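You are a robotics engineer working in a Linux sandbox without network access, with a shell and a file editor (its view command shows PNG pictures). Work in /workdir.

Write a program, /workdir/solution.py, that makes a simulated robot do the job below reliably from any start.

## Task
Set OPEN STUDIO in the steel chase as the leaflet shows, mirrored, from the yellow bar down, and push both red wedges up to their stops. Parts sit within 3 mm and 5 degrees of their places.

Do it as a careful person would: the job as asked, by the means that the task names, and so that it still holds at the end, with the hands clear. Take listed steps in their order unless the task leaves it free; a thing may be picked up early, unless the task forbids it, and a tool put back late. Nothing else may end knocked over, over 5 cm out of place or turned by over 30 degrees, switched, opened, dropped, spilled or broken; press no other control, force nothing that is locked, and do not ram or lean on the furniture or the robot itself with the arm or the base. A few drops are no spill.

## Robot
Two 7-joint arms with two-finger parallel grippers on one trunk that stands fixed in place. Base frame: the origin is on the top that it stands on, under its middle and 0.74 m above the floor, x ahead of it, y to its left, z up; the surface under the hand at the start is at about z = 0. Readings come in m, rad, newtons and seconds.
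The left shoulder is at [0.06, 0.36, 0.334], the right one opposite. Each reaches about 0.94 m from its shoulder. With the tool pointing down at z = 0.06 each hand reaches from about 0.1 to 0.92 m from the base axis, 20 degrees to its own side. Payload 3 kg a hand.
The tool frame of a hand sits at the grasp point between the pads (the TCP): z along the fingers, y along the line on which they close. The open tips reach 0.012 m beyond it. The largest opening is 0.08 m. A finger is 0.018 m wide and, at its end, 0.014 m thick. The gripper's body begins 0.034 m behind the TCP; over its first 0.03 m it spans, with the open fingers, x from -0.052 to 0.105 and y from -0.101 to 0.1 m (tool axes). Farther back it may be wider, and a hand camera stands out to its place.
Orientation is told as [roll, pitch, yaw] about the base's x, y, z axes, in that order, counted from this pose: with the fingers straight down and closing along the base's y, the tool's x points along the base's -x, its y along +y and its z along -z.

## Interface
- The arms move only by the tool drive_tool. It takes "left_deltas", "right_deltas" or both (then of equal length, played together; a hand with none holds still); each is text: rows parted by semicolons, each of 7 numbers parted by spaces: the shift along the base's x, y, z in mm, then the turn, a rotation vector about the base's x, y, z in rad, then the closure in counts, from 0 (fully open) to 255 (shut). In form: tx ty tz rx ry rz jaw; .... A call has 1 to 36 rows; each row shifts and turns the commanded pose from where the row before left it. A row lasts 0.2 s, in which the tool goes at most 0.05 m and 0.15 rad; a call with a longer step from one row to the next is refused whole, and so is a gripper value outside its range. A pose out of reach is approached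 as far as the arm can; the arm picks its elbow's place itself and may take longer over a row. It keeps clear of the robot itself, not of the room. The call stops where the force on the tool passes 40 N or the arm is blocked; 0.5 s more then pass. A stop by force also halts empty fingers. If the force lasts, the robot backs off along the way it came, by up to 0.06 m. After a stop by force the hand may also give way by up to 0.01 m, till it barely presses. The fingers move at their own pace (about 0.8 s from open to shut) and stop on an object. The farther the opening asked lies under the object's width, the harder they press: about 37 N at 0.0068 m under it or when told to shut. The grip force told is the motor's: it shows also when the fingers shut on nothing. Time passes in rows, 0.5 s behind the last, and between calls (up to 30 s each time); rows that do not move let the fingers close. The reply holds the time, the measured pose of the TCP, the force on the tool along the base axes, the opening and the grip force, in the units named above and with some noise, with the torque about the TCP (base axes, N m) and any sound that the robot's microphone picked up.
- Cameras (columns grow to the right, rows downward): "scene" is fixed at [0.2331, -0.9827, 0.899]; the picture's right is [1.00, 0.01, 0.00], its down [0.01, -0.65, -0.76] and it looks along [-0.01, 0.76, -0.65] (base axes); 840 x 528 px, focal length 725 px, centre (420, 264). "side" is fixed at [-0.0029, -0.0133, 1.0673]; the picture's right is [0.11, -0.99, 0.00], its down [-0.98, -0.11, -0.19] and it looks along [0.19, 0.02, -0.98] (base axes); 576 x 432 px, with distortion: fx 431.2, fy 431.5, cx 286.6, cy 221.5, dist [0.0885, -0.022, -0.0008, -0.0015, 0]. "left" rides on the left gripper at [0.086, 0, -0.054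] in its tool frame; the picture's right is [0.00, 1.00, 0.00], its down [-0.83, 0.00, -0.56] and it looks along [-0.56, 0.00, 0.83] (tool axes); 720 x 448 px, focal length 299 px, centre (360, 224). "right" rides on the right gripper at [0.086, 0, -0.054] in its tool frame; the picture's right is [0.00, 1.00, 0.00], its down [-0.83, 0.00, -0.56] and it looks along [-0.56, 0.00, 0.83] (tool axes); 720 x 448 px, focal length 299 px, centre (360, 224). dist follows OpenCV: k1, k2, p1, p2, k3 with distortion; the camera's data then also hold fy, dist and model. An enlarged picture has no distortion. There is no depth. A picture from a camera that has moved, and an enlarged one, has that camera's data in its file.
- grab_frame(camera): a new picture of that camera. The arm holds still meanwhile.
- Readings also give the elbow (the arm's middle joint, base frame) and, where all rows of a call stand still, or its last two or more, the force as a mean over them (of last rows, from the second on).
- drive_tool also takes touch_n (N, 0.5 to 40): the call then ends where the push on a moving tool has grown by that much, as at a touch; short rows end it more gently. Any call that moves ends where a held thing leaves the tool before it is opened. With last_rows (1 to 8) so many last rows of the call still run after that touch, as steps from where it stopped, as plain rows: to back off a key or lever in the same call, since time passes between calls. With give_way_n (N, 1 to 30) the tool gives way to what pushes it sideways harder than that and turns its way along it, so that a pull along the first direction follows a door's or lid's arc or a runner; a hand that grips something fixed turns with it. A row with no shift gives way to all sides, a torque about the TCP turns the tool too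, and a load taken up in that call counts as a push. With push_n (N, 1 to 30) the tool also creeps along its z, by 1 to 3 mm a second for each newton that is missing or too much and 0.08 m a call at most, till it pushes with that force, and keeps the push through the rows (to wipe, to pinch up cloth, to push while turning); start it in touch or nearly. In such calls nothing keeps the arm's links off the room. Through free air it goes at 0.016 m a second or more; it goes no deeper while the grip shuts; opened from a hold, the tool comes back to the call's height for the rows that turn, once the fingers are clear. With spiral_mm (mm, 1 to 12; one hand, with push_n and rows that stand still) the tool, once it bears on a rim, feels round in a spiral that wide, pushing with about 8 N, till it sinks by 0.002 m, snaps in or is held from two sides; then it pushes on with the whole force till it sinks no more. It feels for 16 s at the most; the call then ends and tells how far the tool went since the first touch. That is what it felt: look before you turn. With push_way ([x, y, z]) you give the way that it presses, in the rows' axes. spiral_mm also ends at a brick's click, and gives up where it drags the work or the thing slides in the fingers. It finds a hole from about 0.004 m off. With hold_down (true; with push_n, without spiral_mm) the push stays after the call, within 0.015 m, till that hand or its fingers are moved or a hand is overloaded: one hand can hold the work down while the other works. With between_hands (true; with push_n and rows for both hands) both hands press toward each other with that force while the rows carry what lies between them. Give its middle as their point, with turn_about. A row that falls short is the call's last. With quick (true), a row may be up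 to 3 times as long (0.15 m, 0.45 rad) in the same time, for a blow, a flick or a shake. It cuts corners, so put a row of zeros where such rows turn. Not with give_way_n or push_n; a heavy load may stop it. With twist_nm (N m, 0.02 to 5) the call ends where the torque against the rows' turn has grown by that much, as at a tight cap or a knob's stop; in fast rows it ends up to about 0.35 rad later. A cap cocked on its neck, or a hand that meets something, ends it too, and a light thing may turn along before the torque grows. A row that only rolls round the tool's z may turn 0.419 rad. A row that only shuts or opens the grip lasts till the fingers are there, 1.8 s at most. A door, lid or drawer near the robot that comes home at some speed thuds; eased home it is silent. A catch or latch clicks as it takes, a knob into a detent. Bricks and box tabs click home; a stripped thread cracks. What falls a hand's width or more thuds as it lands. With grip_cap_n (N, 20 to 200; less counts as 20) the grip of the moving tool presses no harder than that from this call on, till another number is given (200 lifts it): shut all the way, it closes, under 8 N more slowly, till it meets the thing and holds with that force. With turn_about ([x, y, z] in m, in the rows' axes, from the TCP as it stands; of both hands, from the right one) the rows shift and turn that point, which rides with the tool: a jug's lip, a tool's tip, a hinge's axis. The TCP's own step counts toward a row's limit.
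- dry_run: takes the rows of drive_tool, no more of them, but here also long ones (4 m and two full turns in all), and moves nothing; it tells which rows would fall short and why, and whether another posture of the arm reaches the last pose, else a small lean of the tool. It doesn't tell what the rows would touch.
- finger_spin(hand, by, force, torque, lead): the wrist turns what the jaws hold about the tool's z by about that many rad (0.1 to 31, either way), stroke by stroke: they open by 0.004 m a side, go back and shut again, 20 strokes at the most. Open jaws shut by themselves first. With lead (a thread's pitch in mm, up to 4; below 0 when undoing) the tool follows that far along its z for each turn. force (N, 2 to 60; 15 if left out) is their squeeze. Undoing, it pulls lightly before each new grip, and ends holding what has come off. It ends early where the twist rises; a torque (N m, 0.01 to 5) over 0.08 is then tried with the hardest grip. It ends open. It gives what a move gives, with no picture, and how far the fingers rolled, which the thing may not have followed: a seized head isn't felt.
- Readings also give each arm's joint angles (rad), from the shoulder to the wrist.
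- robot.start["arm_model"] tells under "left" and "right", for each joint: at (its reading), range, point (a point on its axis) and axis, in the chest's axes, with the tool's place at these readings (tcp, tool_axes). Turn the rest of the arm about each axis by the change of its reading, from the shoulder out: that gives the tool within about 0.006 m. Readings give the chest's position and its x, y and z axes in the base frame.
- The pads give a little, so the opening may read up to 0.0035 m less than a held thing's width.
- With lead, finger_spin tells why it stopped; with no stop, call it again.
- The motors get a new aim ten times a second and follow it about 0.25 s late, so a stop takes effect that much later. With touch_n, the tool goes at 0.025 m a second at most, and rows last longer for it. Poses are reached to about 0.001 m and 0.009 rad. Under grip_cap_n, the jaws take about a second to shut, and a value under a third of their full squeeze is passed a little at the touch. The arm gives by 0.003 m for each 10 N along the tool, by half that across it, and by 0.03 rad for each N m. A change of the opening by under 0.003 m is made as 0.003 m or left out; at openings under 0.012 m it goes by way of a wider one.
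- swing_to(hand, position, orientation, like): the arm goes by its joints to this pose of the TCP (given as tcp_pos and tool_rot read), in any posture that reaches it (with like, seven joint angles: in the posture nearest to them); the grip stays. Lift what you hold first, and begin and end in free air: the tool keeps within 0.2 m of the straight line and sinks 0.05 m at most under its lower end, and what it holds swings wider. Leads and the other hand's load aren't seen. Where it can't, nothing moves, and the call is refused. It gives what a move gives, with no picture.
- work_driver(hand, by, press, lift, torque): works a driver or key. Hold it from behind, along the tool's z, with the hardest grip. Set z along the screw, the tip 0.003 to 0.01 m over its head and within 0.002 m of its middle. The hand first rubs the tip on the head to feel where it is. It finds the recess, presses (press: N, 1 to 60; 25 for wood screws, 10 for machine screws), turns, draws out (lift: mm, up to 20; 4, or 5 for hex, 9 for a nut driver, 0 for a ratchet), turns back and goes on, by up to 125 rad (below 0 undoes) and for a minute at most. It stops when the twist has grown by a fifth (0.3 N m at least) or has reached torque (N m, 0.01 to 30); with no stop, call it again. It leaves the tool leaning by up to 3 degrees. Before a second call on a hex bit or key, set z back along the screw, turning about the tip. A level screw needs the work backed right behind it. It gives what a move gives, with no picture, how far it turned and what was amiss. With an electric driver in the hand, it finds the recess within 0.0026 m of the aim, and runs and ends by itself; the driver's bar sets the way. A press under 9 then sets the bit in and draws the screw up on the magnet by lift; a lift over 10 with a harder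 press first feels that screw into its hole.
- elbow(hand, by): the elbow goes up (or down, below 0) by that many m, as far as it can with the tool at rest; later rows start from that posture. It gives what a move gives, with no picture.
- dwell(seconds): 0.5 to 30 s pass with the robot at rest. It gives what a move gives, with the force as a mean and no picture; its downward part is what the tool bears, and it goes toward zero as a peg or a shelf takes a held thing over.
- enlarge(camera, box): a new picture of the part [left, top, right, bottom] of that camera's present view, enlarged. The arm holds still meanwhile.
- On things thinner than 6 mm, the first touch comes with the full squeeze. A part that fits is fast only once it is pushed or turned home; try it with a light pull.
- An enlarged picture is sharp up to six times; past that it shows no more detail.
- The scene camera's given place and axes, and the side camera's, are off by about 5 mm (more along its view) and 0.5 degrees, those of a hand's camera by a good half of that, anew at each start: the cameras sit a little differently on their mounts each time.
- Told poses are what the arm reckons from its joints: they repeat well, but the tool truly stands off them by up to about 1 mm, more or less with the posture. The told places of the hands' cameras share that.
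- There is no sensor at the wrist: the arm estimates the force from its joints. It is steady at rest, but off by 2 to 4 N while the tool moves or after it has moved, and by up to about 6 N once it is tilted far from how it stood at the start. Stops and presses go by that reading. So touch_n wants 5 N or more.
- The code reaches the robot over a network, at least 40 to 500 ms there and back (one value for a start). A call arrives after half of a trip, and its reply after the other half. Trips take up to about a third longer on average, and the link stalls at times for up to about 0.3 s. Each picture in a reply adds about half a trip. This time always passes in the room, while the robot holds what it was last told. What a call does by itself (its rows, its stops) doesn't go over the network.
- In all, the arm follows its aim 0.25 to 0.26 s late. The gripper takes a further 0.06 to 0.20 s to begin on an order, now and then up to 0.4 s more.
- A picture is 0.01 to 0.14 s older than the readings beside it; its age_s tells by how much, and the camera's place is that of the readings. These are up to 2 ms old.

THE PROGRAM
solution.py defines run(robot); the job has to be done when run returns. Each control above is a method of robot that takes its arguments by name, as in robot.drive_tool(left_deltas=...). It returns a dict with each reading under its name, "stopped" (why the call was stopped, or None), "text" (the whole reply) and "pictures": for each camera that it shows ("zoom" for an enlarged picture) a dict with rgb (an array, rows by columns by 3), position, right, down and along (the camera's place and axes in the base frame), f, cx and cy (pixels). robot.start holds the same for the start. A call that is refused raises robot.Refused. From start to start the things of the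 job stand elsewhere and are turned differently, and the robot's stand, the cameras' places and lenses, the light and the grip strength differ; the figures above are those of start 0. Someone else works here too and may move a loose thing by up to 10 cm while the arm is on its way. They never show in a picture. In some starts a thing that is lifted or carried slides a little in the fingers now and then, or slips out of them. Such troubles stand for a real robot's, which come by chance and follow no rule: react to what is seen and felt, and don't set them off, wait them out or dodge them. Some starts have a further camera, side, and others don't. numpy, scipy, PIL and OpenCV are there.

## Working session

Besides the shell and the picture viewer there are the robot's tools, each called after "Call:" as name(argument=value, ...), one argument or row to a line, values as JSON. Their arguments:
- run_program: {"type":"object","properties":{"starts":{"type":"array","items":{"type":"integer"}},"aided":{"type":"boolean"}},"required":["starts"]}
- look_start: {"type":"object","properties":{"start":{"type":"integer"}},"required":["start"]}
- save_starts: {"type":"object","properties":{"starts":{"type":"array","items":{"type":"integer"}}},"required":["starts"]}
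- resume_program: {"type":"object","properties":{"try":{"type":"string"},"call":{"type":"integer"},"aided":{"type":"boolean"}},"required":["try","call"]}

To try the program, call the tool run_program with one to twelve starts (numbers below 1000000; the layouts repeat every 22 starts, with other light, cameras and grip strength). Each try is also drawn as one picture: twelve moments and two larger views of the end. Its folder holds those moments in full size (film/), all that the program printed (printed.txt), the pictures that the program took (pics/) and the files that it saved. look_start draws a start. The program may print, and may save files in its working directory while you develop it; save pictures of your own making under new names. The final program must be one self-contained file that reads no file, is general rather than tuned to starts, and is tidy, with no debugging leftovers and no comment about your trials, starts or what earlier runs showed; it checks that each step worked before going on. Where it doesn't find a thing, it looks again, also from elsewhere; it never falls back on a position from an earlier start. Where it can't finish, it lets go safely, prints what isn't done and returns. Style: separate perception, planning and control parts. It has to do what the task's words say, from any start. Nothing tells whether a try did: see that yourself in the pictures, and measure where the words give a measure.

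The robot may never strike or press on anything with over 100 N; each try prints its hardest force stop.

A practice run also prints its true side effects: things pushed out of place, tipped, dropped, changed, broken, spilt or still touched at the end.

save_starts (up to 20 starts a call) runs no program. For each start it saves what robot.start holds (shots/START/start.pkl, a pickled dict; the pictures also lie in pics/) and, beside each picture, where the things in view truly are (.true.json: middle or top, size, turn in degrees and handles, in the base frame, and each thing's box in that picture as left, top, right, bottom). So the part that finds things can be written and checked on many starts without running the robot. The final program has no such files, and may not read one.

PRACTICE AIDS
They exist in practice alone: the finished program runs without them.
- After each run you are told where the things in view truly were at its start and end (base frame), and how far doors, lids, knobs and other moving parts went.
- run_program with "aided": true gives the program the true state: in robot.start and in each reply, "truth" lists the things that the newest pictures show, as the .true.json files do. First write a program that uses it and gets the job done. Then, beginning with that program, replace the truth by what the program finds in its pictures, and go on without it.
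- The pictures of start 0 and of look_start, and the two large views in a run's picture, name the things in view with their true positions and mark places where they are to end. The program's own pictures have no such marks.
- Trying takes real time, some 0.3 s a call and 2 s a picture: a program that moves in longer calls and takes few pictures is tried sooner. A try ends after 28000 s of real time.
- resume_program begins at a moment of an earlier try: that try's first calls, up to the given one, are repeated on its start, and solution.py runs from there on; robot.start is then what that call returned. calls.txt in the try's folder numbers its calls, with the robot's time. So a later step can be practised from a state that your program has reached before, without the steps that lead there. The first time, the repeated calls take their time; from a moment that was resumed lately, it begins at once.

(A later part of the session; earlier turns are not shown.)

Call:
run_program(
  starts=[200,201,202,203,204,205,206,207,208,209],
  aided=false,
)

```text
start 200: the program ran to its end; ended at 1046 s after 625 calls; force stops 0; side effects: none; picture: runs/024_start200/film.png
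truly, at the start (base frame, m): spacing block middle [0.295, 0.033, 0.021], turned -91.0 degrees; letter o sort middle [0.334, 0.371, 0.024], turned -90.0 degrees; letter p sort middle [0.406, 0.415, 0.024], turned -42.0 degrees; letter e sort middle [0.13, 0.15, 0.012], turned -152.0 degrees; letter n sort middle [0.489, 0.412, 0.012], turned -163.0 degrees; spacing block middle [0.456, -0.004, 0.021], turned -151.0 degrees; letter s sort middle [0.484, 0.081, 0.016], turned -21.0 degrees; letter t sort middle [0.196, 0.293, 0.024], turned 154.0 degrees; letter u sort middle [0.477, 0.177, 0.012], turned -5.0 degrees; letter d sort middle [0.442, 0.346, 0.024], turned 83.0 degrees; letter i sort middle [0.159, 0.532, 0.012], turned -75.0 degrees; letter o sort middle [0.315, 0.513, 0.024], turned 100.0 degrees; reglet strip middle [0.159, -0.111, 0.015], turned -109.0 degrees; stepped foot stick middle [0.272, -0.08, 0.019], turned -90.0 degrees; quoin wedge middle [0.324, -0.216, 0.017], turned -113.0 degrees; quoin wedge middle [0.456, -0.075, 0.023], turned -50.0 degrees
truly, at the end (base frame, m): spacing block middle [0.346, 0.227, 0.025], turned -90.0 degrees; letter o sort middle [0.346, 0.118, 0.028], turned -90.0 degrees; letter p sort middle [0.346, 0.147, 0.028], turned -90.0 degrees; letter e sort middle [0.346, 0.172, 0.028], turned -90.0 degrees; letter n sort middle [0.346, 0.2, 0.028], turned -90.0 degrees; spacing block middle [0.346, 0.092, 0.025], turned -90.0 degrees; letter s sort middle [0.286, 0.094, 0.028], turned -90.0 degrees; letter t sort middle [0.286, 0.122, 0.028], turned -90.0 degrees; letter u sort middle [0.286, 0.15, 0.028], turned -90.0 degrees; letter d sort middle [0.286, 0.18, 0.028], turned -90.0 degrees; letter i sort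 middle [0.286, 0.201, 0.028], turned 90.0 degrees; letter o sort middle [0.286, 0.222, 0.028], turned 90.0 degrees; reglet strip middle [0.316, 0.16, 0.024], turned -90.0 degrees; stepped foot stick middle [0.248, 0.159, 0.023], turned -90.0 degrees; quoin wedge middle [0.233, 0.191, 0.027], turned -90.0 degrees; quoin wedge middle [0.234, 0.113, 0.027], turned -90.0 degrees
Trouble: the spacing block isn't where it was; trying again.
Trouble: the N doesn't go in; trying again.
Trouble: the right hand was stopped: stopped (right hand): the held thing left the tool; trying again.
Trouble: the left hand stopped 11 mm and 3 degrees short; trying again.
Trouble: the right hand was stopped: stopped (right hand): the held thing left the tool; trying again.
OPEN STUDIO is set and both wedges are at their stops.

start 201: the program ran to its end; ended at 1120 s after 618 calls; force stops 0; side effects: none; picture: runs/024_start201/film.png
truly, at the start (base frame, m): spacing block middle [0.325, -0.341, 0.021], turned -159.0 degrees; letter o sort middle [0.307, 0.058, 0.024], turned -91.0 degrees; letter p sort middle [0.493, 0.157, 0.013], turned -120.0 degrees; letter e sort middle [0.142, 0.208, 0.012], turned -89.0 degrees; letter n sort middle [0.316, 0.237, 0.019], turned -140.0 degrees; spacing block middle [0.449, -0.214, 0.021], turned -70.0 degrees; letter s sort middle [0.389, -0.003, 0.024], turned -93.0 degrees; letter t sort middle [0.148, 0.016, 0.012], turned 21.0 degrees; letter u sort middle [0.307, -0.003, 0.024], turned -86.0 degrees; letter d sort middle [0.473, -0.023, 0.02], turned 74.0 degrees; letter i sort middle [0.214, 0.081, 0.024], turned 91.0 degrees; letter o sort middle [0.397, 0.098, 0.024], turned 173.0 degrees; reglet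 strip middle [0.192, -0.276, 0.02], turned 174.0 degrees; stepped foot stick middle [0.272, -0.38, 0.019], turned -90.0 degrees; quoin wedge middle [0.34, -0.405, 0.023], turned -37.0 degrees; quoin wedge middle [0.359, -0.49, 0.023], turned 15.0 degrees
truly, at the end (base frame, m): spacing block middle [0.346, -0.208, 0.025], turned -90.0 degrees; letter o sort middle [0.346, -0.182, 0.028], turned -90.0 degrees; letter p sort middle [0.346, -0.153, 0.028], turned -90.0 degrees; letter e sort middle [0.346, -0.128, 0.028], turned -90.0 degrees; letter n sort middle [0.346, -0.1, 0.028], turned -90.0 degrees; spacing block middle [0.346, -0.073, 0.025], turned -90.0 degrees; letter s sort middle [0.286, -0.205, 0.028], turned -90.0 degrees; letter t sort middle [0.286, -0.178, 0.028], turned -90.0 degrees; letter u sort middle [0.286, -0.15, 0.028], turned -90.0 degrees; letter d sort middle [0.286, -0.12, 0.028], turned -90.0 degrees; letter i sort middle [0.286, -0.099, 0.028], turned 90.0 degrees; letter o sort middle [0.286, -0.077, 0.028], turned 90.0 degrees; reglet strip middle [0.316, -0.14, 0.024], turned 90.0 degrees; stepped foot stick middle [0.248, -0.141, 0.023], turned -90.0 degrees; quoin wedge middle [0.234, -0.187, 0.027], turned -90.0 degrees; quoin wedge middle [0.234, -0.108, 0.027], turned -90.0 degrees
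Trouble: the right hand was stopped: stopped in row 4 (right hand): the force on the tool changed by as much as was asked; trying again.
OPEN STUDIO is set and both wedges are at their stops.

start 202: the program ran to its end; ended at 843 s after 536 calls; force stops 0; side effects: none; picture: runs/024_start202/film.png
truly, at the start (base frame, m): spacing block middle [0.345, -0.243, 0.021], turned 22.0 degrees; letter o sort middle [0.307, 0.158, 0.024], turned -91.0 degrees; letter p sort middle [0.389, 0.219, 0.024], turned -94.0 degrees; letter e sort middle [0.117, 0.245, 0.012], turned -112.0 degrees; letter n sort middle [0.315, 0.218, 0.024], turned -64.0 degrees; spacing block middle [0.289, -0.163, 0.021], turned -72.0 degrees; letter s sort middle [0.452, -0.034, 0.024], turned -63.0 degrees; letter t sort middle [0.153, 0.138, 0.017], turned 82.0 degrees; letter u sort middle [0.289, 0.094, 0.024], turned 176.0 degrees; letter d sort middle [0.478, 0.083, 0.012], turned 176.0 degrees; letter i sort middle [0.128, -0.108, 0.012], turned 110.0 degrees; letter o sort middle [0.299, 0.339, 0.017], turned -86.0 degrees; reglet strip middle [0.123, -0.243, 0.015], turned 169.0 degrees; stepped foot stick middle [0.296, -0.324, 0.019], turned 12.0 degrees; quoin wedge middle [0.267, -0.396, 0.023], turned -88.0 degrees; quoin wedge middle [0.416, -0.364, 0.023], turned -2.0 degrees
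truly, at the end (base frame, m): spacing block middle [0.346, 0.027, 0.025], turned 90.0 degrees; letter o sort middle [0.346, -0.082, 0.028], turned -90.0 degrees; letter p sort middle [0.346, -0.053, 0.028], turned -90.0 degrees; letter e sort middle [0.346, -0.028, 0.028], turned -90.0 degrees; letter n sort middle [0.346, 0.0, 0.028], turned -90.0 degrees; spacing block middle [0.346, -0.108, 0.025], turned -90.0 degrees; letter s sort middle [0.286, -0.105, 0.028], turned -90.0 degrees; letter t sort middle [0.286, -0.078, 0.028], turned -90.0 degrees; letter u sort middle [0.286, -0.05, 0.028], turned -90.0 degrees; letter d sort middle [0.286, -0.02, 0.028], turned -90.0 degrees; letter i sort middle [0.286, 0.001, 0.028], turned -90.0 degrees; letter o sort middle [0.286, 0.022, 0.028], turned -90.0 degrees; reglet strip middle [0.316, -0.04, 0.024], turned 90.0 degrees; stepped foot stick middle [0.248, -0.041, 0.023], turned -90.0 degrees; quoin wedge middle [0.234, -0.008, 0.027], turned -90.0 degrees; quoin wedge middle [0.234, -0.087, 0.027], turned -90.0 degrees
Trouble: the S has slipped; trying again.
Trouble: the left hand was stopped: stopped (left hand): the held thing left the tool; trying again.
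OPEN STUDIO is set and both wedges are at their stops.

start 203: the program ran to its end; ended at 763 s after 498 calls; force stops 0; side effects: none; picture: runs/024_start203/film.png
truly, at the start (base frame, m): spacing block middle [0.336, -0.167, 0.021], turned 153.0 degrees; letter o sort middle [0.378, 0.157, 0.024], turned 165.0 degrees; letter p sort middle [0.482, 0.261, 0.018], turned -96.0 degrees; letter e sort middle [0.225, 0.157, 0.024], turned -145.0 degrees; letter n sort middle [0.317, 0.293, 0.024], turned -106.0 degrees; spacing block middle [0.438, -0.087, 0.021], turned 82.0 degrees; letter s sort middle [0.471, 0.149, 0.02], turned 46.0 degrees; letter t sort middle [0.149, 0.192, 0.012], turned 73.0 degrees; letter u sort middle [0.432, 0.024, 0.024], turned -34.0 degrees; letter d sort middle [0.409, 0.24, 0.024], turned 22.0 degrees; letter i sort middle [0.152, -0.177, 0.012], turned 113.0 degrees; letter o sort middle [0.454, 0.336, 0.024], turned -27.0 degrees; reglet strip middle [0.215, -0.23, 0.02], turned -90.0 degrees; stepped foot stick middle [0.272, -0.23, 0.019], turned -90.0 degrees; quoin wedge middle [0.327, -0.32, 0.023], turned 3.0 degrees; quoin wedge middle [0.435, -0.279, 0.023], turned -22.0 degrees
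truly, at the end (base frame, m): spacing block middle [0.346, 0.077, 0.025], turned 90.0 degrees; letter o sort middle [0.346, -0.032, 0.028], turned 90.0 degrees; letter p sort middle [0.346, -0.004, 0.028], turned -90.0 degrees; letter e sort middle [0.346, 0.021, 0.028], turned -90.0 degrees; letter n sort middle [0.346, 0.049, 0.028], turned -90.0 degrees; spacing block middle [0.346, -0.059, 0.025], turned 90.0 degrees; letter s sort middle [0.286, -0.056, 0.028], turned -90.0 degrees; letter t sort middle [0.286, -0.028, 0.028], turned -90.0 degrees; letter u sort middle [0.286, 0.0, 0.028], turned -90.0 degrees; letter d sort middle [0.286, 0.029, 0.028], turned -90.0 degrees; letter i sort middle [0.286, 0.05, 0.028], turned 90.0 degrees; letter o sort middle [0.286, 0.073, 0.028], turned -90.0 degrees; reglet strip middle [0.316, 0.009, 0.024], turned -90.0 degrees; stepped foot stick middle [0.248, 0.009, 0.023], turned -90.0 degrees; quoin wedge middle [0.233, 0.041, 0.027], turned -90.0 degrees; quoin wedge middle [0.233, -0.037, 0.027], turned -90.0 degrees
Trouble: the S has slipped; trying again.
OPEN STUDIO is set and both wedges are at their stops.

start 204: the program ran to its end; ended at 1070 s after 602 calls; force stops 0; side effects: none; picture: runs/024_start204/film.png
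truly, at the start (base frame, m): spacing block middle [0.323, -0.135, 0.021], turned -3.0 degrees; letter o sort middle [0.399, 0.26, 0.024], turned 79.0 degrees; letter p sort middle [0.287, 0.408, 0.024], turned 168.0 degrees; letter e sort middle [0.155, 0.234, 0.012], turned -10.0 degrees; letter n sort middle [0.451, 0.376, 0.024], turned -22.0 degrees; spacing block middle [0.427, -0.08, 0.021], turned 131.0 degrees; letter s sort middle [0.474, 0.11, 0.019], turned 87.0 degrees; letter t sort middle [0.16, 0.16, 0.012], turned -8.0 degrees; letter u sort middle [0.473, 0.182, 0.02], turned 80.0 degrees; letter d sort middle [0.321, 0.189, 0.024], turned 111.0 degrees; letter i sort middle [0.147, 0.032, 0.012], turned 58.0 degrees; letter o sort middle [0.319, 0.337, 0.024], turned 47.0 degrees; reglet strip middle [0.131, -0.096, 0.008], turned 105.0 degrees; stepped foot stick middle [0.272, -0.18, 0.019], turned -90.0 degrees; quoin wedge middle [0.471, -0.218, 0.018], turned -52.0 degrees; quoin wedge middle [0.432, -0.328, 0.014], turned -24.0 degrees
truly, at the end (base frame, m): spacing block middle [0.346, 0.126, 0.025], turned 90.0 degrees; letter o sort middle [0.346, 0.018, 0.028], turned 90.0 degrees; letter p sort middle [0.346, 0.046, 0.028], turned -90.0 degrees; letter e sort middle [0.346, 0.071, 0.028], turned -90.0 degrees; letter n sort middle [0.346, 0.099, 0.028], turned -90.0 degrees; spacing block middle [0.346, -0.009, 0.025], turned 90.0 degrees; letter s sort middle [0.286, -0.006, 0.028], turned 90.0 degrees; letter t sort middle [0.286, 0.022, 0.028], turned -90.0 degrees; letter u sort middle [0.286, 0.05, 0.028], turned -90.0 degrees; letter d sort middle [0.286, 0.079, 0.028], turned -90.0 degrees; letter i sort middle [0.286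, 0.1, 0.028], turned -90.0 degrees; letter o sort middle [0.286, 0.122, 0.028], turned 90.0 degrees; reglet strip middle [0.316, 0.06, 0.024], turned 90.0 degrees; stepped foot stick middle [0.248, 0.059, 0.023], turned -90.0 degrees; quoin wedge middle [0.234, 0.013, 0.027], turned -90.0 degrees; quoin wedge middle [0.234, 0.091, 0.027], turned -90.0 degrees
Trouble: the reglet doesn't go in; trying again.
Trouble: the right hand was stopped: stopped in row 15 (right hand): the held thing left the tool; trying again.
OPEN STUDIO is set and both wedges are at their stops.

start 205: the program ran to its end; ended at 938 s after 566 calls; force stops 1, the hardest at 40 N; side effects: none; picture: runs/024_start205/film.png
truly, at the start (base frame, m): spacing block middle [0.393, -0.169, 0.021], turned -178.0 degrees; letter o sort middle [0.373, 0.236, 0.024], turned -172.0 degrees; letter p sort middle [0.343, 0.451, 0.013], turned 1.0 degrees; letter e sort middle [0.122, 0.139, 0.012], turned -178.0 degrees; letter n sort middle [0.307, 0.38, 0.024], turned -92.0 degrees; spacing block middle [0.408, -0.084, 0.021], turned -159.0 degrees; letter s sort middle [0.458, 0.238, 0.024], turned -115.0 degrees; letter t sort middle [0.201, 0.427, 0.022], turned -148.0 degrees; letter u sort middle [0.459, 0.026, 0.024], turned -163.0 degrees; letter d sort middle [0.305, 0.193, 0.024], turned 117.0 degrees; letter i sort middle [0.157, 0.254, 0.006], turned 10.0 degrees; letter o sort middle [0.307, 0.319, 0.024], turned -87.0 degrees; reglet strip middle [0.123, -0.111, 0.008], turned 96.0 degrees; stepped foot stick middle [0.272, -0.18, 0.019], turned -90.0 degrees; quoin wedge middle [0.316, -0.268, 0.023], turned 96.0 degrees; quoin wedge middle [0.456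, -0.192, 0.023], turned -128.0 degrees
truly, at the end (base frame, m): spacing block middle [0.346, 0.127, 0.025], turned -90.0 degrees; letter o sort middle [0.346, 0.018, 0.028], turned 90.0 degrees; letter p sort middle [0.346, 0.046, 0.028], turned -90.0 degrees; letter e sort middle [0.346, 0.071, 0.028], turned -90.0 degrees; letter n sort middle [0.346, 0.099, 0.028], turned -90.0 degrees; spacing block middle [0.346, -0.009, 0.025], turned -90.0 degrees; letter s sort middle [0.286, -0.006, 0.028], turned 90.0 degrees; letter t sort middle [0.286, 0.022, 0.028], turned -90.0 degrees; letter u sort middle [0.286, 0.05, 0.028], turned -90.0 degrees; letter d sort middle [0.286, 0.08, 0.028], turned -90.0 degrees; letter i sort middle [0.286, 0.101, 0.028], turned -90.0 degrees; letter o sort middle [0.286, 0.122, 0.028], turned -90.0 degrees; reglet strip middle [0.316, 0.059, 0.024], turned 90.0 degrees; stepped foot stick middle [0.248, 0.059, 0.023], turned -90.0 degrees; quoin wedge middle [0.234, 0.091, 0.027], turned -90.0 degrees; quoin wedge middle [0.234, 0.013, 0.027], turned -90.0 degrees
Trouble: there is no clear way for the right hand; trying again.
Trouble: there is no clear way for the right hand; trying again.
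OPEN STUDIO is set and both wedges are at their stops.

start 206: the program ran to its end; ended at 827 s after 509 calls; force stops 0; side effects: none; picture: runs/024_start206/film.png
truly, at the start (base frame, m): spacing block middle [0.451, 0.055, 0.021], turned -5.0 degrees; letter o sort middle [0.323, 0.368, 0.024], turned -37.0 degrees; letter p sort middle [0.389, 0.419, 0.024], turned -94.0 degrees; letter e sort middle [0.129, 0.219, 0.012], turned 148.0 degrees; letter n sort middle [0.489, 0.421, 0.016], turned 164.0 degrees; spacing block middle [0.439, 0.106, 0.021], turned -90.0 degrees; letter s sort middle [0.408, 0.303, 0.024], turned 21.0 degrees; letter t sort middle [0.148, 0.498, 0.012], turned -122.0 degrees; letter u sort middle [0.307, 0.297, 0.024], turned -86.0 degrees; letter d sort middle [0.448, 0.19, 0.024], turned 130.0 degrees; letter i sort middle [0.15, 0.114, 0.012], turned -128.0 degrees; letter o sort middle [0.288, 0.451, 0.024], turned 24.0 degrees; reglet strip middle [0.156, -0.069, 0.008], turned 89.0 degrees; stepped foot stick middle [0.272, -0.08, 0.019], turned -90.0 degrees; quoin wedge middle [0.397, -0.127, 0.023], turned -163.0 degrees; quoin wedge middle [0.389, -0.216, 0.018], turned 142.0 degrees
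truly, at the end (base frame, m): spacing block middle [0.346, 0.227, 0.025], turned 90.0 degrees; letter o sort middle [0.346, 0.118, 0.028], turned -90.0 degrees; letter p sort middle [0.346, 0.147, 0.028], turned -90.0 degrees; letter e sort middle [0.346, 0.172, 0.028], turned -90.0 degrees; letter n sort middle [0.346, 0.2, 0.028], turned -90.0 degrees; spacing block middle [0.346, 0.092, 0.025], turned -90.0 degrees; letter s sort middle [0.286, 0.095, 0.028], turned 90.0 degrees; letter t sort middle [0.286, 0.122, 0.028], turned -90.0 degrees; letter u sort middle [0.286, 0.15, 0.028], turned -90.0 degrees; letter d sort middle [0.286, 0.18, 0.028], turned -90.0 degrees; letter i sort middle [0.286, 0.201, 0.028], turned -90.0 degrees; letter o sort middle [0.286, 0.222, 0.028], turned -90.0 degrees; reglet strip middle [0.316, 0.16, 0.024], turned 90.0 degrees; stepped foot stick middle [0.248, 0.159, 0.023], turned -90.0 degrees; quoin wedge middle [0.234, 0.113, 0.027], turned -90.0 degrees; quoin wedge middle [0.234, 0.191, 0.027], turned -90.0 degrees
OPEN STUDIO is set and both wedges are at their stops.

start 207: the program ran to its end; ended at 838 s after 518 calls; force stops 0; side effects: none; picture: runs/024_start207/film.png
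truly, at the start (base frame, m): spacing block middle [0.418, -0.151, 0.021], turned -110.0 degrees; letter o sort middle [0.47, 0.048, 0.02], turned -26.0 degrees; letter p sort middle [0.427, 0.312, 0.024], turned -92.0 degrees; letter e sort middle [0.126, 0.194, 0.012], turned -153.0 degrees; letter n sort middle [0.313, 0.44, 0.019], turned -158.0 degrees; spacing block middle [0.483, -0.061, 0.011], turned 78.0 degrees; letter s sort middle [0.472, 0.208, 0.02], turned 135.0 degrees; letter t sort middle [0.23, 0.252, 0.024], turned 85.0 degrees; letter u sort middle [0.303, -0.117, 0.024], turned 82.0 degrees; letter d sort middle [0.359, 0.206, 0.024], turned -86.0 degrees; letter i sort middle [0.155, 0.014, 0.006], turned -146.0 degrees; letter o sort middle [0.307, 0.319, 0.024], turned -87.0 degrees; reglet strip middle [0.159, -0.16, 0.008], turned 81.0 degrees; stepped foot stick middle [0.277, -0.31, 0.016], turned 170.0 degrees; quoin wedge middle [0.351, -0.231, 0.023], turned 62.0 degrees; quoin wedge middle [0.425, -0.312, 0.018], turned 157.0 degrees
truly, at the end (base frame, m): spacing block middle [0.346, -0.008, 0.025], turned -90.0 degrees; letter o sort middle [0.346, 0.018, 0.028], turned -90.0 degrees; letter p sort middle [0.346, 0.047, 0.028], turned -90.0 degrees; letter e sort middle [0.346, 0.072, 0.028], turned -90.0 degrees; letter n sort middle [0.346, 0.1, 0.028], turned 90.0 degrees; spacing block middle [0.346, 0.127, 0.025], turned 90.0 degrees; letter s sort middle [0.286, -0.005, 0.028], turned 90.0 degrees; letter t sort middle [0.286, 0.022, 0.028], turned -90.0 degrees; letter u sort middle [0.286, 0.05, 0.028], turned -90.0 degrees; letter d sort middle [0.286, 0.08, 0.028], turned -90.0 degrees; letter i sort middle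 [0.286, 0.101, 0.028], turned 90.0 degrees; letter o sort middle [0.286, 0.122, 0.028], turned -90.0 degrees; reglet strip middle [0.316, 0.059, 0.024], turned 90.0 degrees; stepped foot stick middle [0.248, 0.059, 0.023], turned -90.0 degrees; quoin wedge middle [0.233, 0.013, 0.027], turned -90.0 degrees; quoin wedge middle [0.233, 0.092, 0.027], turned -90.0 degrees
OPEN STUDIO is set and both wedges are at their stops.

start 208: the program ran to its end; ended at 891 s after 556 calls; force stops 0; side effects: none; picture: runs/024_start208/film.png
truly, at the start (base frame, m): spacing block middle [0.471, -0.201, 0.017], turned -35.0 degrees; letter o sort middle [0.436, -0.101, 0.024], turned -34.0 degrees; letter p sort middle [0.477, 0.268, 0.018], turned 34.0 degrees; letter e sort middle [0.139, 0.081, 0.012], turned -111.0 degrees; letter n sort middle [0.289, 0.285, 0.024], turned 169.0 degrees; spacing block middle [0.389, -0.162, 0.021], turned 109.0 degrees; letter s sort middle [0.418, 0.146, 0.024], turned -44.0 degrees; letter t sort middle [0.147, 0.281, 0.014], turned 21.0 degrees; letter u sort middle [0.451, 0.002, 0.024], turned 155.0 degrees; letter d sort middle [0.475, 0.1, 0.012], turned 180.0 degrees; letter i sort middle [0.221, 0.136, 0.024], turned 97.0 degrees; letter o sort middle [0.307, 0.219, 0.024], turned -87.0 degrees; reglet strip middle [0.124, -0.174, 0.008], turned -60.0 degrees; stepped foot stick middle [0.272, -0.28, 0.019], turned -90.0 degrees; quoin wedge middle [0.288, -0.415, 0.018], turned 153.0 degrees; quoin wedge middle [0.475, -0.327, 0.017], turned 170.0 degrees
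truly, at the end (base frame, m): spacing block middle [0.346, 0.027, 0.025], turned 90.0 degrees; letter o sort middle [0.346, -0.082, 0.028], turned -90.0 degrees; letter p sort middle [0.346, -0.054, 0.028], turned -90.0 degrees; letter e sort middle [0.346, -0.029, 0.028], turned -90.0 degrees; letter n sort middle [0.346, -0.001, 0.028], turned 90.0 degrees; spacing block middle [0.346, -0.109, 0.025], turned 90.0 degrees; letter s sort middle [0.286, -0.106, 0.028], turned -90.0 degrees; letter t sort middle [0.286, -0.078, 0.028], turned -90.0 degrees; letter u sort middle [0.286, -0.05, 0.028], turned -90.0 degrees; letter d sort middle [0.286, -0.021, 0.028], turned -90.0 degrees; letter i sort middle [0.286, 0.0, 0.028], turned 90.0 degrees; letter o sort middle [0.286, 0.022, 0.028], turned -90.0 degrees; reglet strip middle [0.316, -0.041, 0.024], turned 90.0 degrees; stepped foot stick middle [0.248, -0.041, 0.023], turned -90.0 degrees; quoin wedge middle [0.234, -0.009, 0.027], turned -90.0 degrees; quoin wedge middle [0.234, -0.087, 0.027], turned -90.0 degrees
Trouble: the right hand was stopped: stopped in row 6 (right hand): the held thing left the tool; trying again.
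OPEN STUDIO is set and both wedges are at their stops.

start 209: the program ran to its end; ended at 1210 s after 650 calls; force stops 0; side effects: none; picture: runs/024_start209/film.png
truly, at the start (base frame, m): spacing block middle [0.356, -0.024, 0.021], turned -10.0 degrees; letter o sort middle [0.307, 0.358, 0.024], turned -91.0 degrees; letter p sort middle [0.373, 0.538, 0.018], turned -125.0 degrees; letter e sort middle [0.216, 0.54, 0.018], turned 55.0 degrees; letter n sort middle [0.295, 0.487, 0.024], turned 18.0 degrees; spacing block middle [0.423, 0.178, 0.021], turned -108.0 degrees; letter s sort middle [0.438, 0.239, 0.024], turned 68.0 degrees; letter t sort middle [0.228, 0.369, 0.024], turned -68.0 degrees; letter u sort middle [0.491, 0.311, 0.015], turned 158.0 degrees; letter d sort middle [0.394, 0.389, 0.024], turned -24.0 degrees; letter i sort middle [0.184, 0.053, 0.024], turned 6.0 degrees; letter o sort middle [0.307, 0.419, 0.024], turned -87.0 degrees; reglet strip middle [0.175, -0.131, 0.019], turned -168.0 degrees; stepped foot stick middle [0.457, -0.15, 0.019], turned -175.0 degrees; quoin wedge middle [0.335, -0.114, 0.023], turned 131.0 degrees; quoin wedge middle [0.395, -0.227, 0.014], turned 8.0 degrees
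truly, at the end (base frame, m): spacing block middle [0.346, 0.091, 0.025], turned -90.0 degrees; letter o sort middle [0.346, 0.118, 0.028], turned -90.0 degrees; letter p sort middle [0.346, 0.146, 0.028], turned -90.0 degrees; letter e sort middle [0.346, 0.171, 0.028], turned -90.0 degrees; letter n sort middle [0.346, 0.2, 0.028], turned -90.0 degrees; spacing block middle [0.346, 0.227, 0.025], turned 90.0 degrees; letter s sort middle [0.286, 0.094, 0.028], turned 90.0 degrees; letter t sort middle [0.286, 0.122, 0.028], turned -90.0 degrees; letter u sort middle [0.286, 0.15, 0.028], turned -90.0 degrees; letter d sort middle [0.286, 0.179, 0.028], turned -90.0 degrees; letter i sort middle [0.286, 0.201, 0.028], turned -90.0 degrees; letter o sort middle [0.286, 0.222, 0.028], turned -90.0 degrees; reglet strip middle [0.316, 0.16, 0.024], turned -90.0 degrees; stepped foot stick middle [0.248, 0.159, 0.023], turned -90.0 degrees; quoin wedge middle [0.234, 0.113, 0.027], turned -90.0 degrees; quoin wedge middle [0.233, 0.191, 0.027], turned -90.0 degrees
OPEN STUDIO is set and both wedges are at their stops.
```

```bash
cd /workdir && cmp solution.py dev/final_024.py && echo same && python3 -m py_compile solution.py && echo compiles && wc -l solution.py && grep -nE "open\(|np\.load|imread|pickle|truth|imwrite|\.save\(" solution.py; ls; ls -d */*024* 2>/dev/null | head -20
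```

```text
same
compiles
2528 solution.py
__pycache__
build.py
dev
mont.py
pics
runs
shots
solution.py
src
start0
stats.py
dev/final_024.py
runs/024_start200
runs/024_start201
runs/024_start202
runs/024_start203
runs/024_start204
runs/024_start205
runs/024_start206
runs/024_start207
runs/024_start208
runs/024_start209
```

```bash
cd /workdir/runs/024_start205 && ls && cat printed.txt && grep -niE "stop|force" calls.txt | head -20
```

```text
calls.txt
film
film.png
pics
printed.txt
solution.py
Trouble: there is no clear way for the right hand; trying again.
Trouble: there is no clear way for the right hand; trying again.
OPEN STUDIO is set and both wedges are at their stops.
```

```bash
cd /workdir/runs && for s in 200 201 202 203 204 206 207 208 209; do echo "== $s"; cat 024_start$s/printed.txt; done
```

```text
== 200
Trouble: the spacing block isn't where it was; trying again.
Trouble: the N doesn't go in; trying again.
Trouble: the right hand was stopped: stopped (right hand): the held thing left the tool; trying again.
Trouble: the left hand stopped 11 mm and 3 degrees short; trying again.
Trouble: the right hand was stopped: stopped (right hand): the held thing left the tool; trying again.
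OPEN STUDIO is set and both wedges are at their stops.
== 201
Trouble: the right hand was stopped: stopped in row 4 (right hand): the force on the tool changed by as much as was asked; trying again.
OPEN STUDIO is set and both wedges are at their stops.
== 202
Trouble: the S has slipped; trying again.
Trouble: the left hand was stopped: stopped (left hand): the held thing left the tool; trying again.
OPEN STUDIO is set and both wedges are at their stops.
== 203
Trouble: the S has slipped; trying again.
OPEN STUDIO is set and both wedges are at their stops.
== 204
Trouble: the reglet doesn't go in; trying again.
Trouble: the right hand was stopped: stopped in row 15 (right hand): the held thing left the tool; trying again.
OPEN STUDIO is set and both wedges are at their stops.
== 206
OPEN STUDIO is set and both wedges are at their stops.
== 207
OPEN STUDIO is set and both wedges are at their stops.
== 208
Trouble: the right hand was stopped: stopped in row 6 (right hand): the held thing left the tool; trying again.
OPEN STUDIO is set and both wedges are at their stops.
== 209
OPEN STUDIO is set and both wedges are at their stops.
```

```bash
cd /workdir/runs/024_start205 && wc -l calls.txt && cut -c1-200 calls.txt | head -30 && ls pics | wc -l && ls film
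```

```text
565 calls.txt
1 2.0 s drive_tool
2 2.0 s enlarge
3 2.2 s enlarge
4 3.6 s drive_tool
5 3.7 s enlarge
6 3.8 s enlarge
7 6.0 s drive_tool
8 6.0 s enlarge
9 6.1 s enlarge
10 7.5 s drive_tool
11 7.6 s enlarge
12 7.7 s enlarge
13 10.8 s swing_to
14 13.1 s swing_to
15 13.2 s enlarge
16 16.8 s swing_to
17 16.9 s enlarge
18 20.4 s swing_to
19 23.1 s swing_to
20 23.2 s enlarge
21 26.9 s swing_to
22 26.9 s enlarge
23 53.3 s swing_to
24 55.5 s swing_to
25 55.5 s enlarge
26 57.1 s swing_to
27 58.5 s swing_to
28 58.5 s enlarge
29 61.9 s swing_to
30 63.5 s swing_to
246
00_0s.png
01_58s.png
02_80s.png
03_116s.png
04_174s.png
05_241s.png
06_299s.png
07_415s.png
08_574s.png
09_754s.png
10_842s.png
11_938s.png
```

View /workdir/runs/024_start205/film.png

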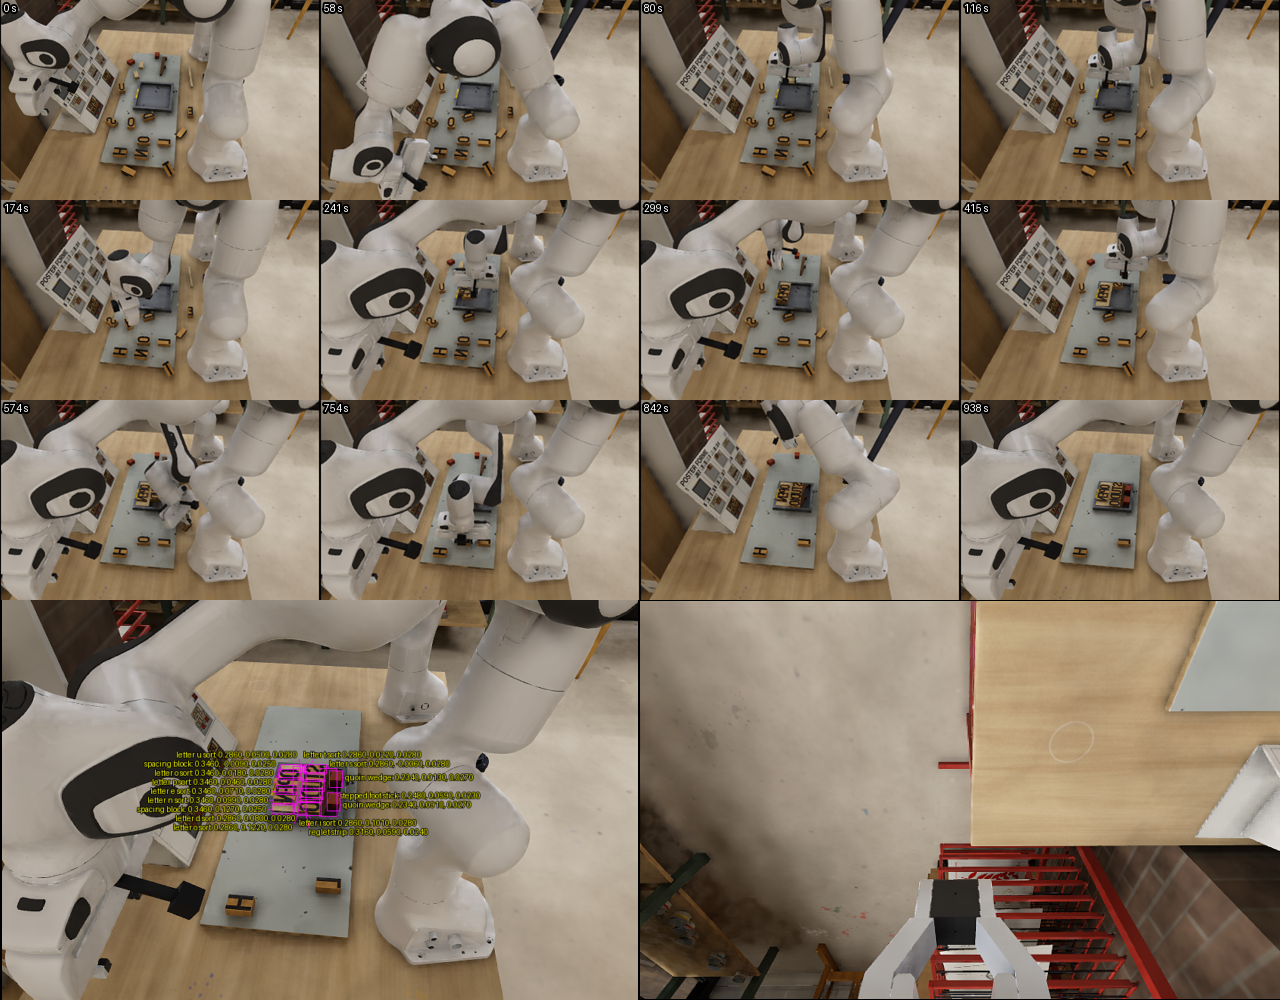

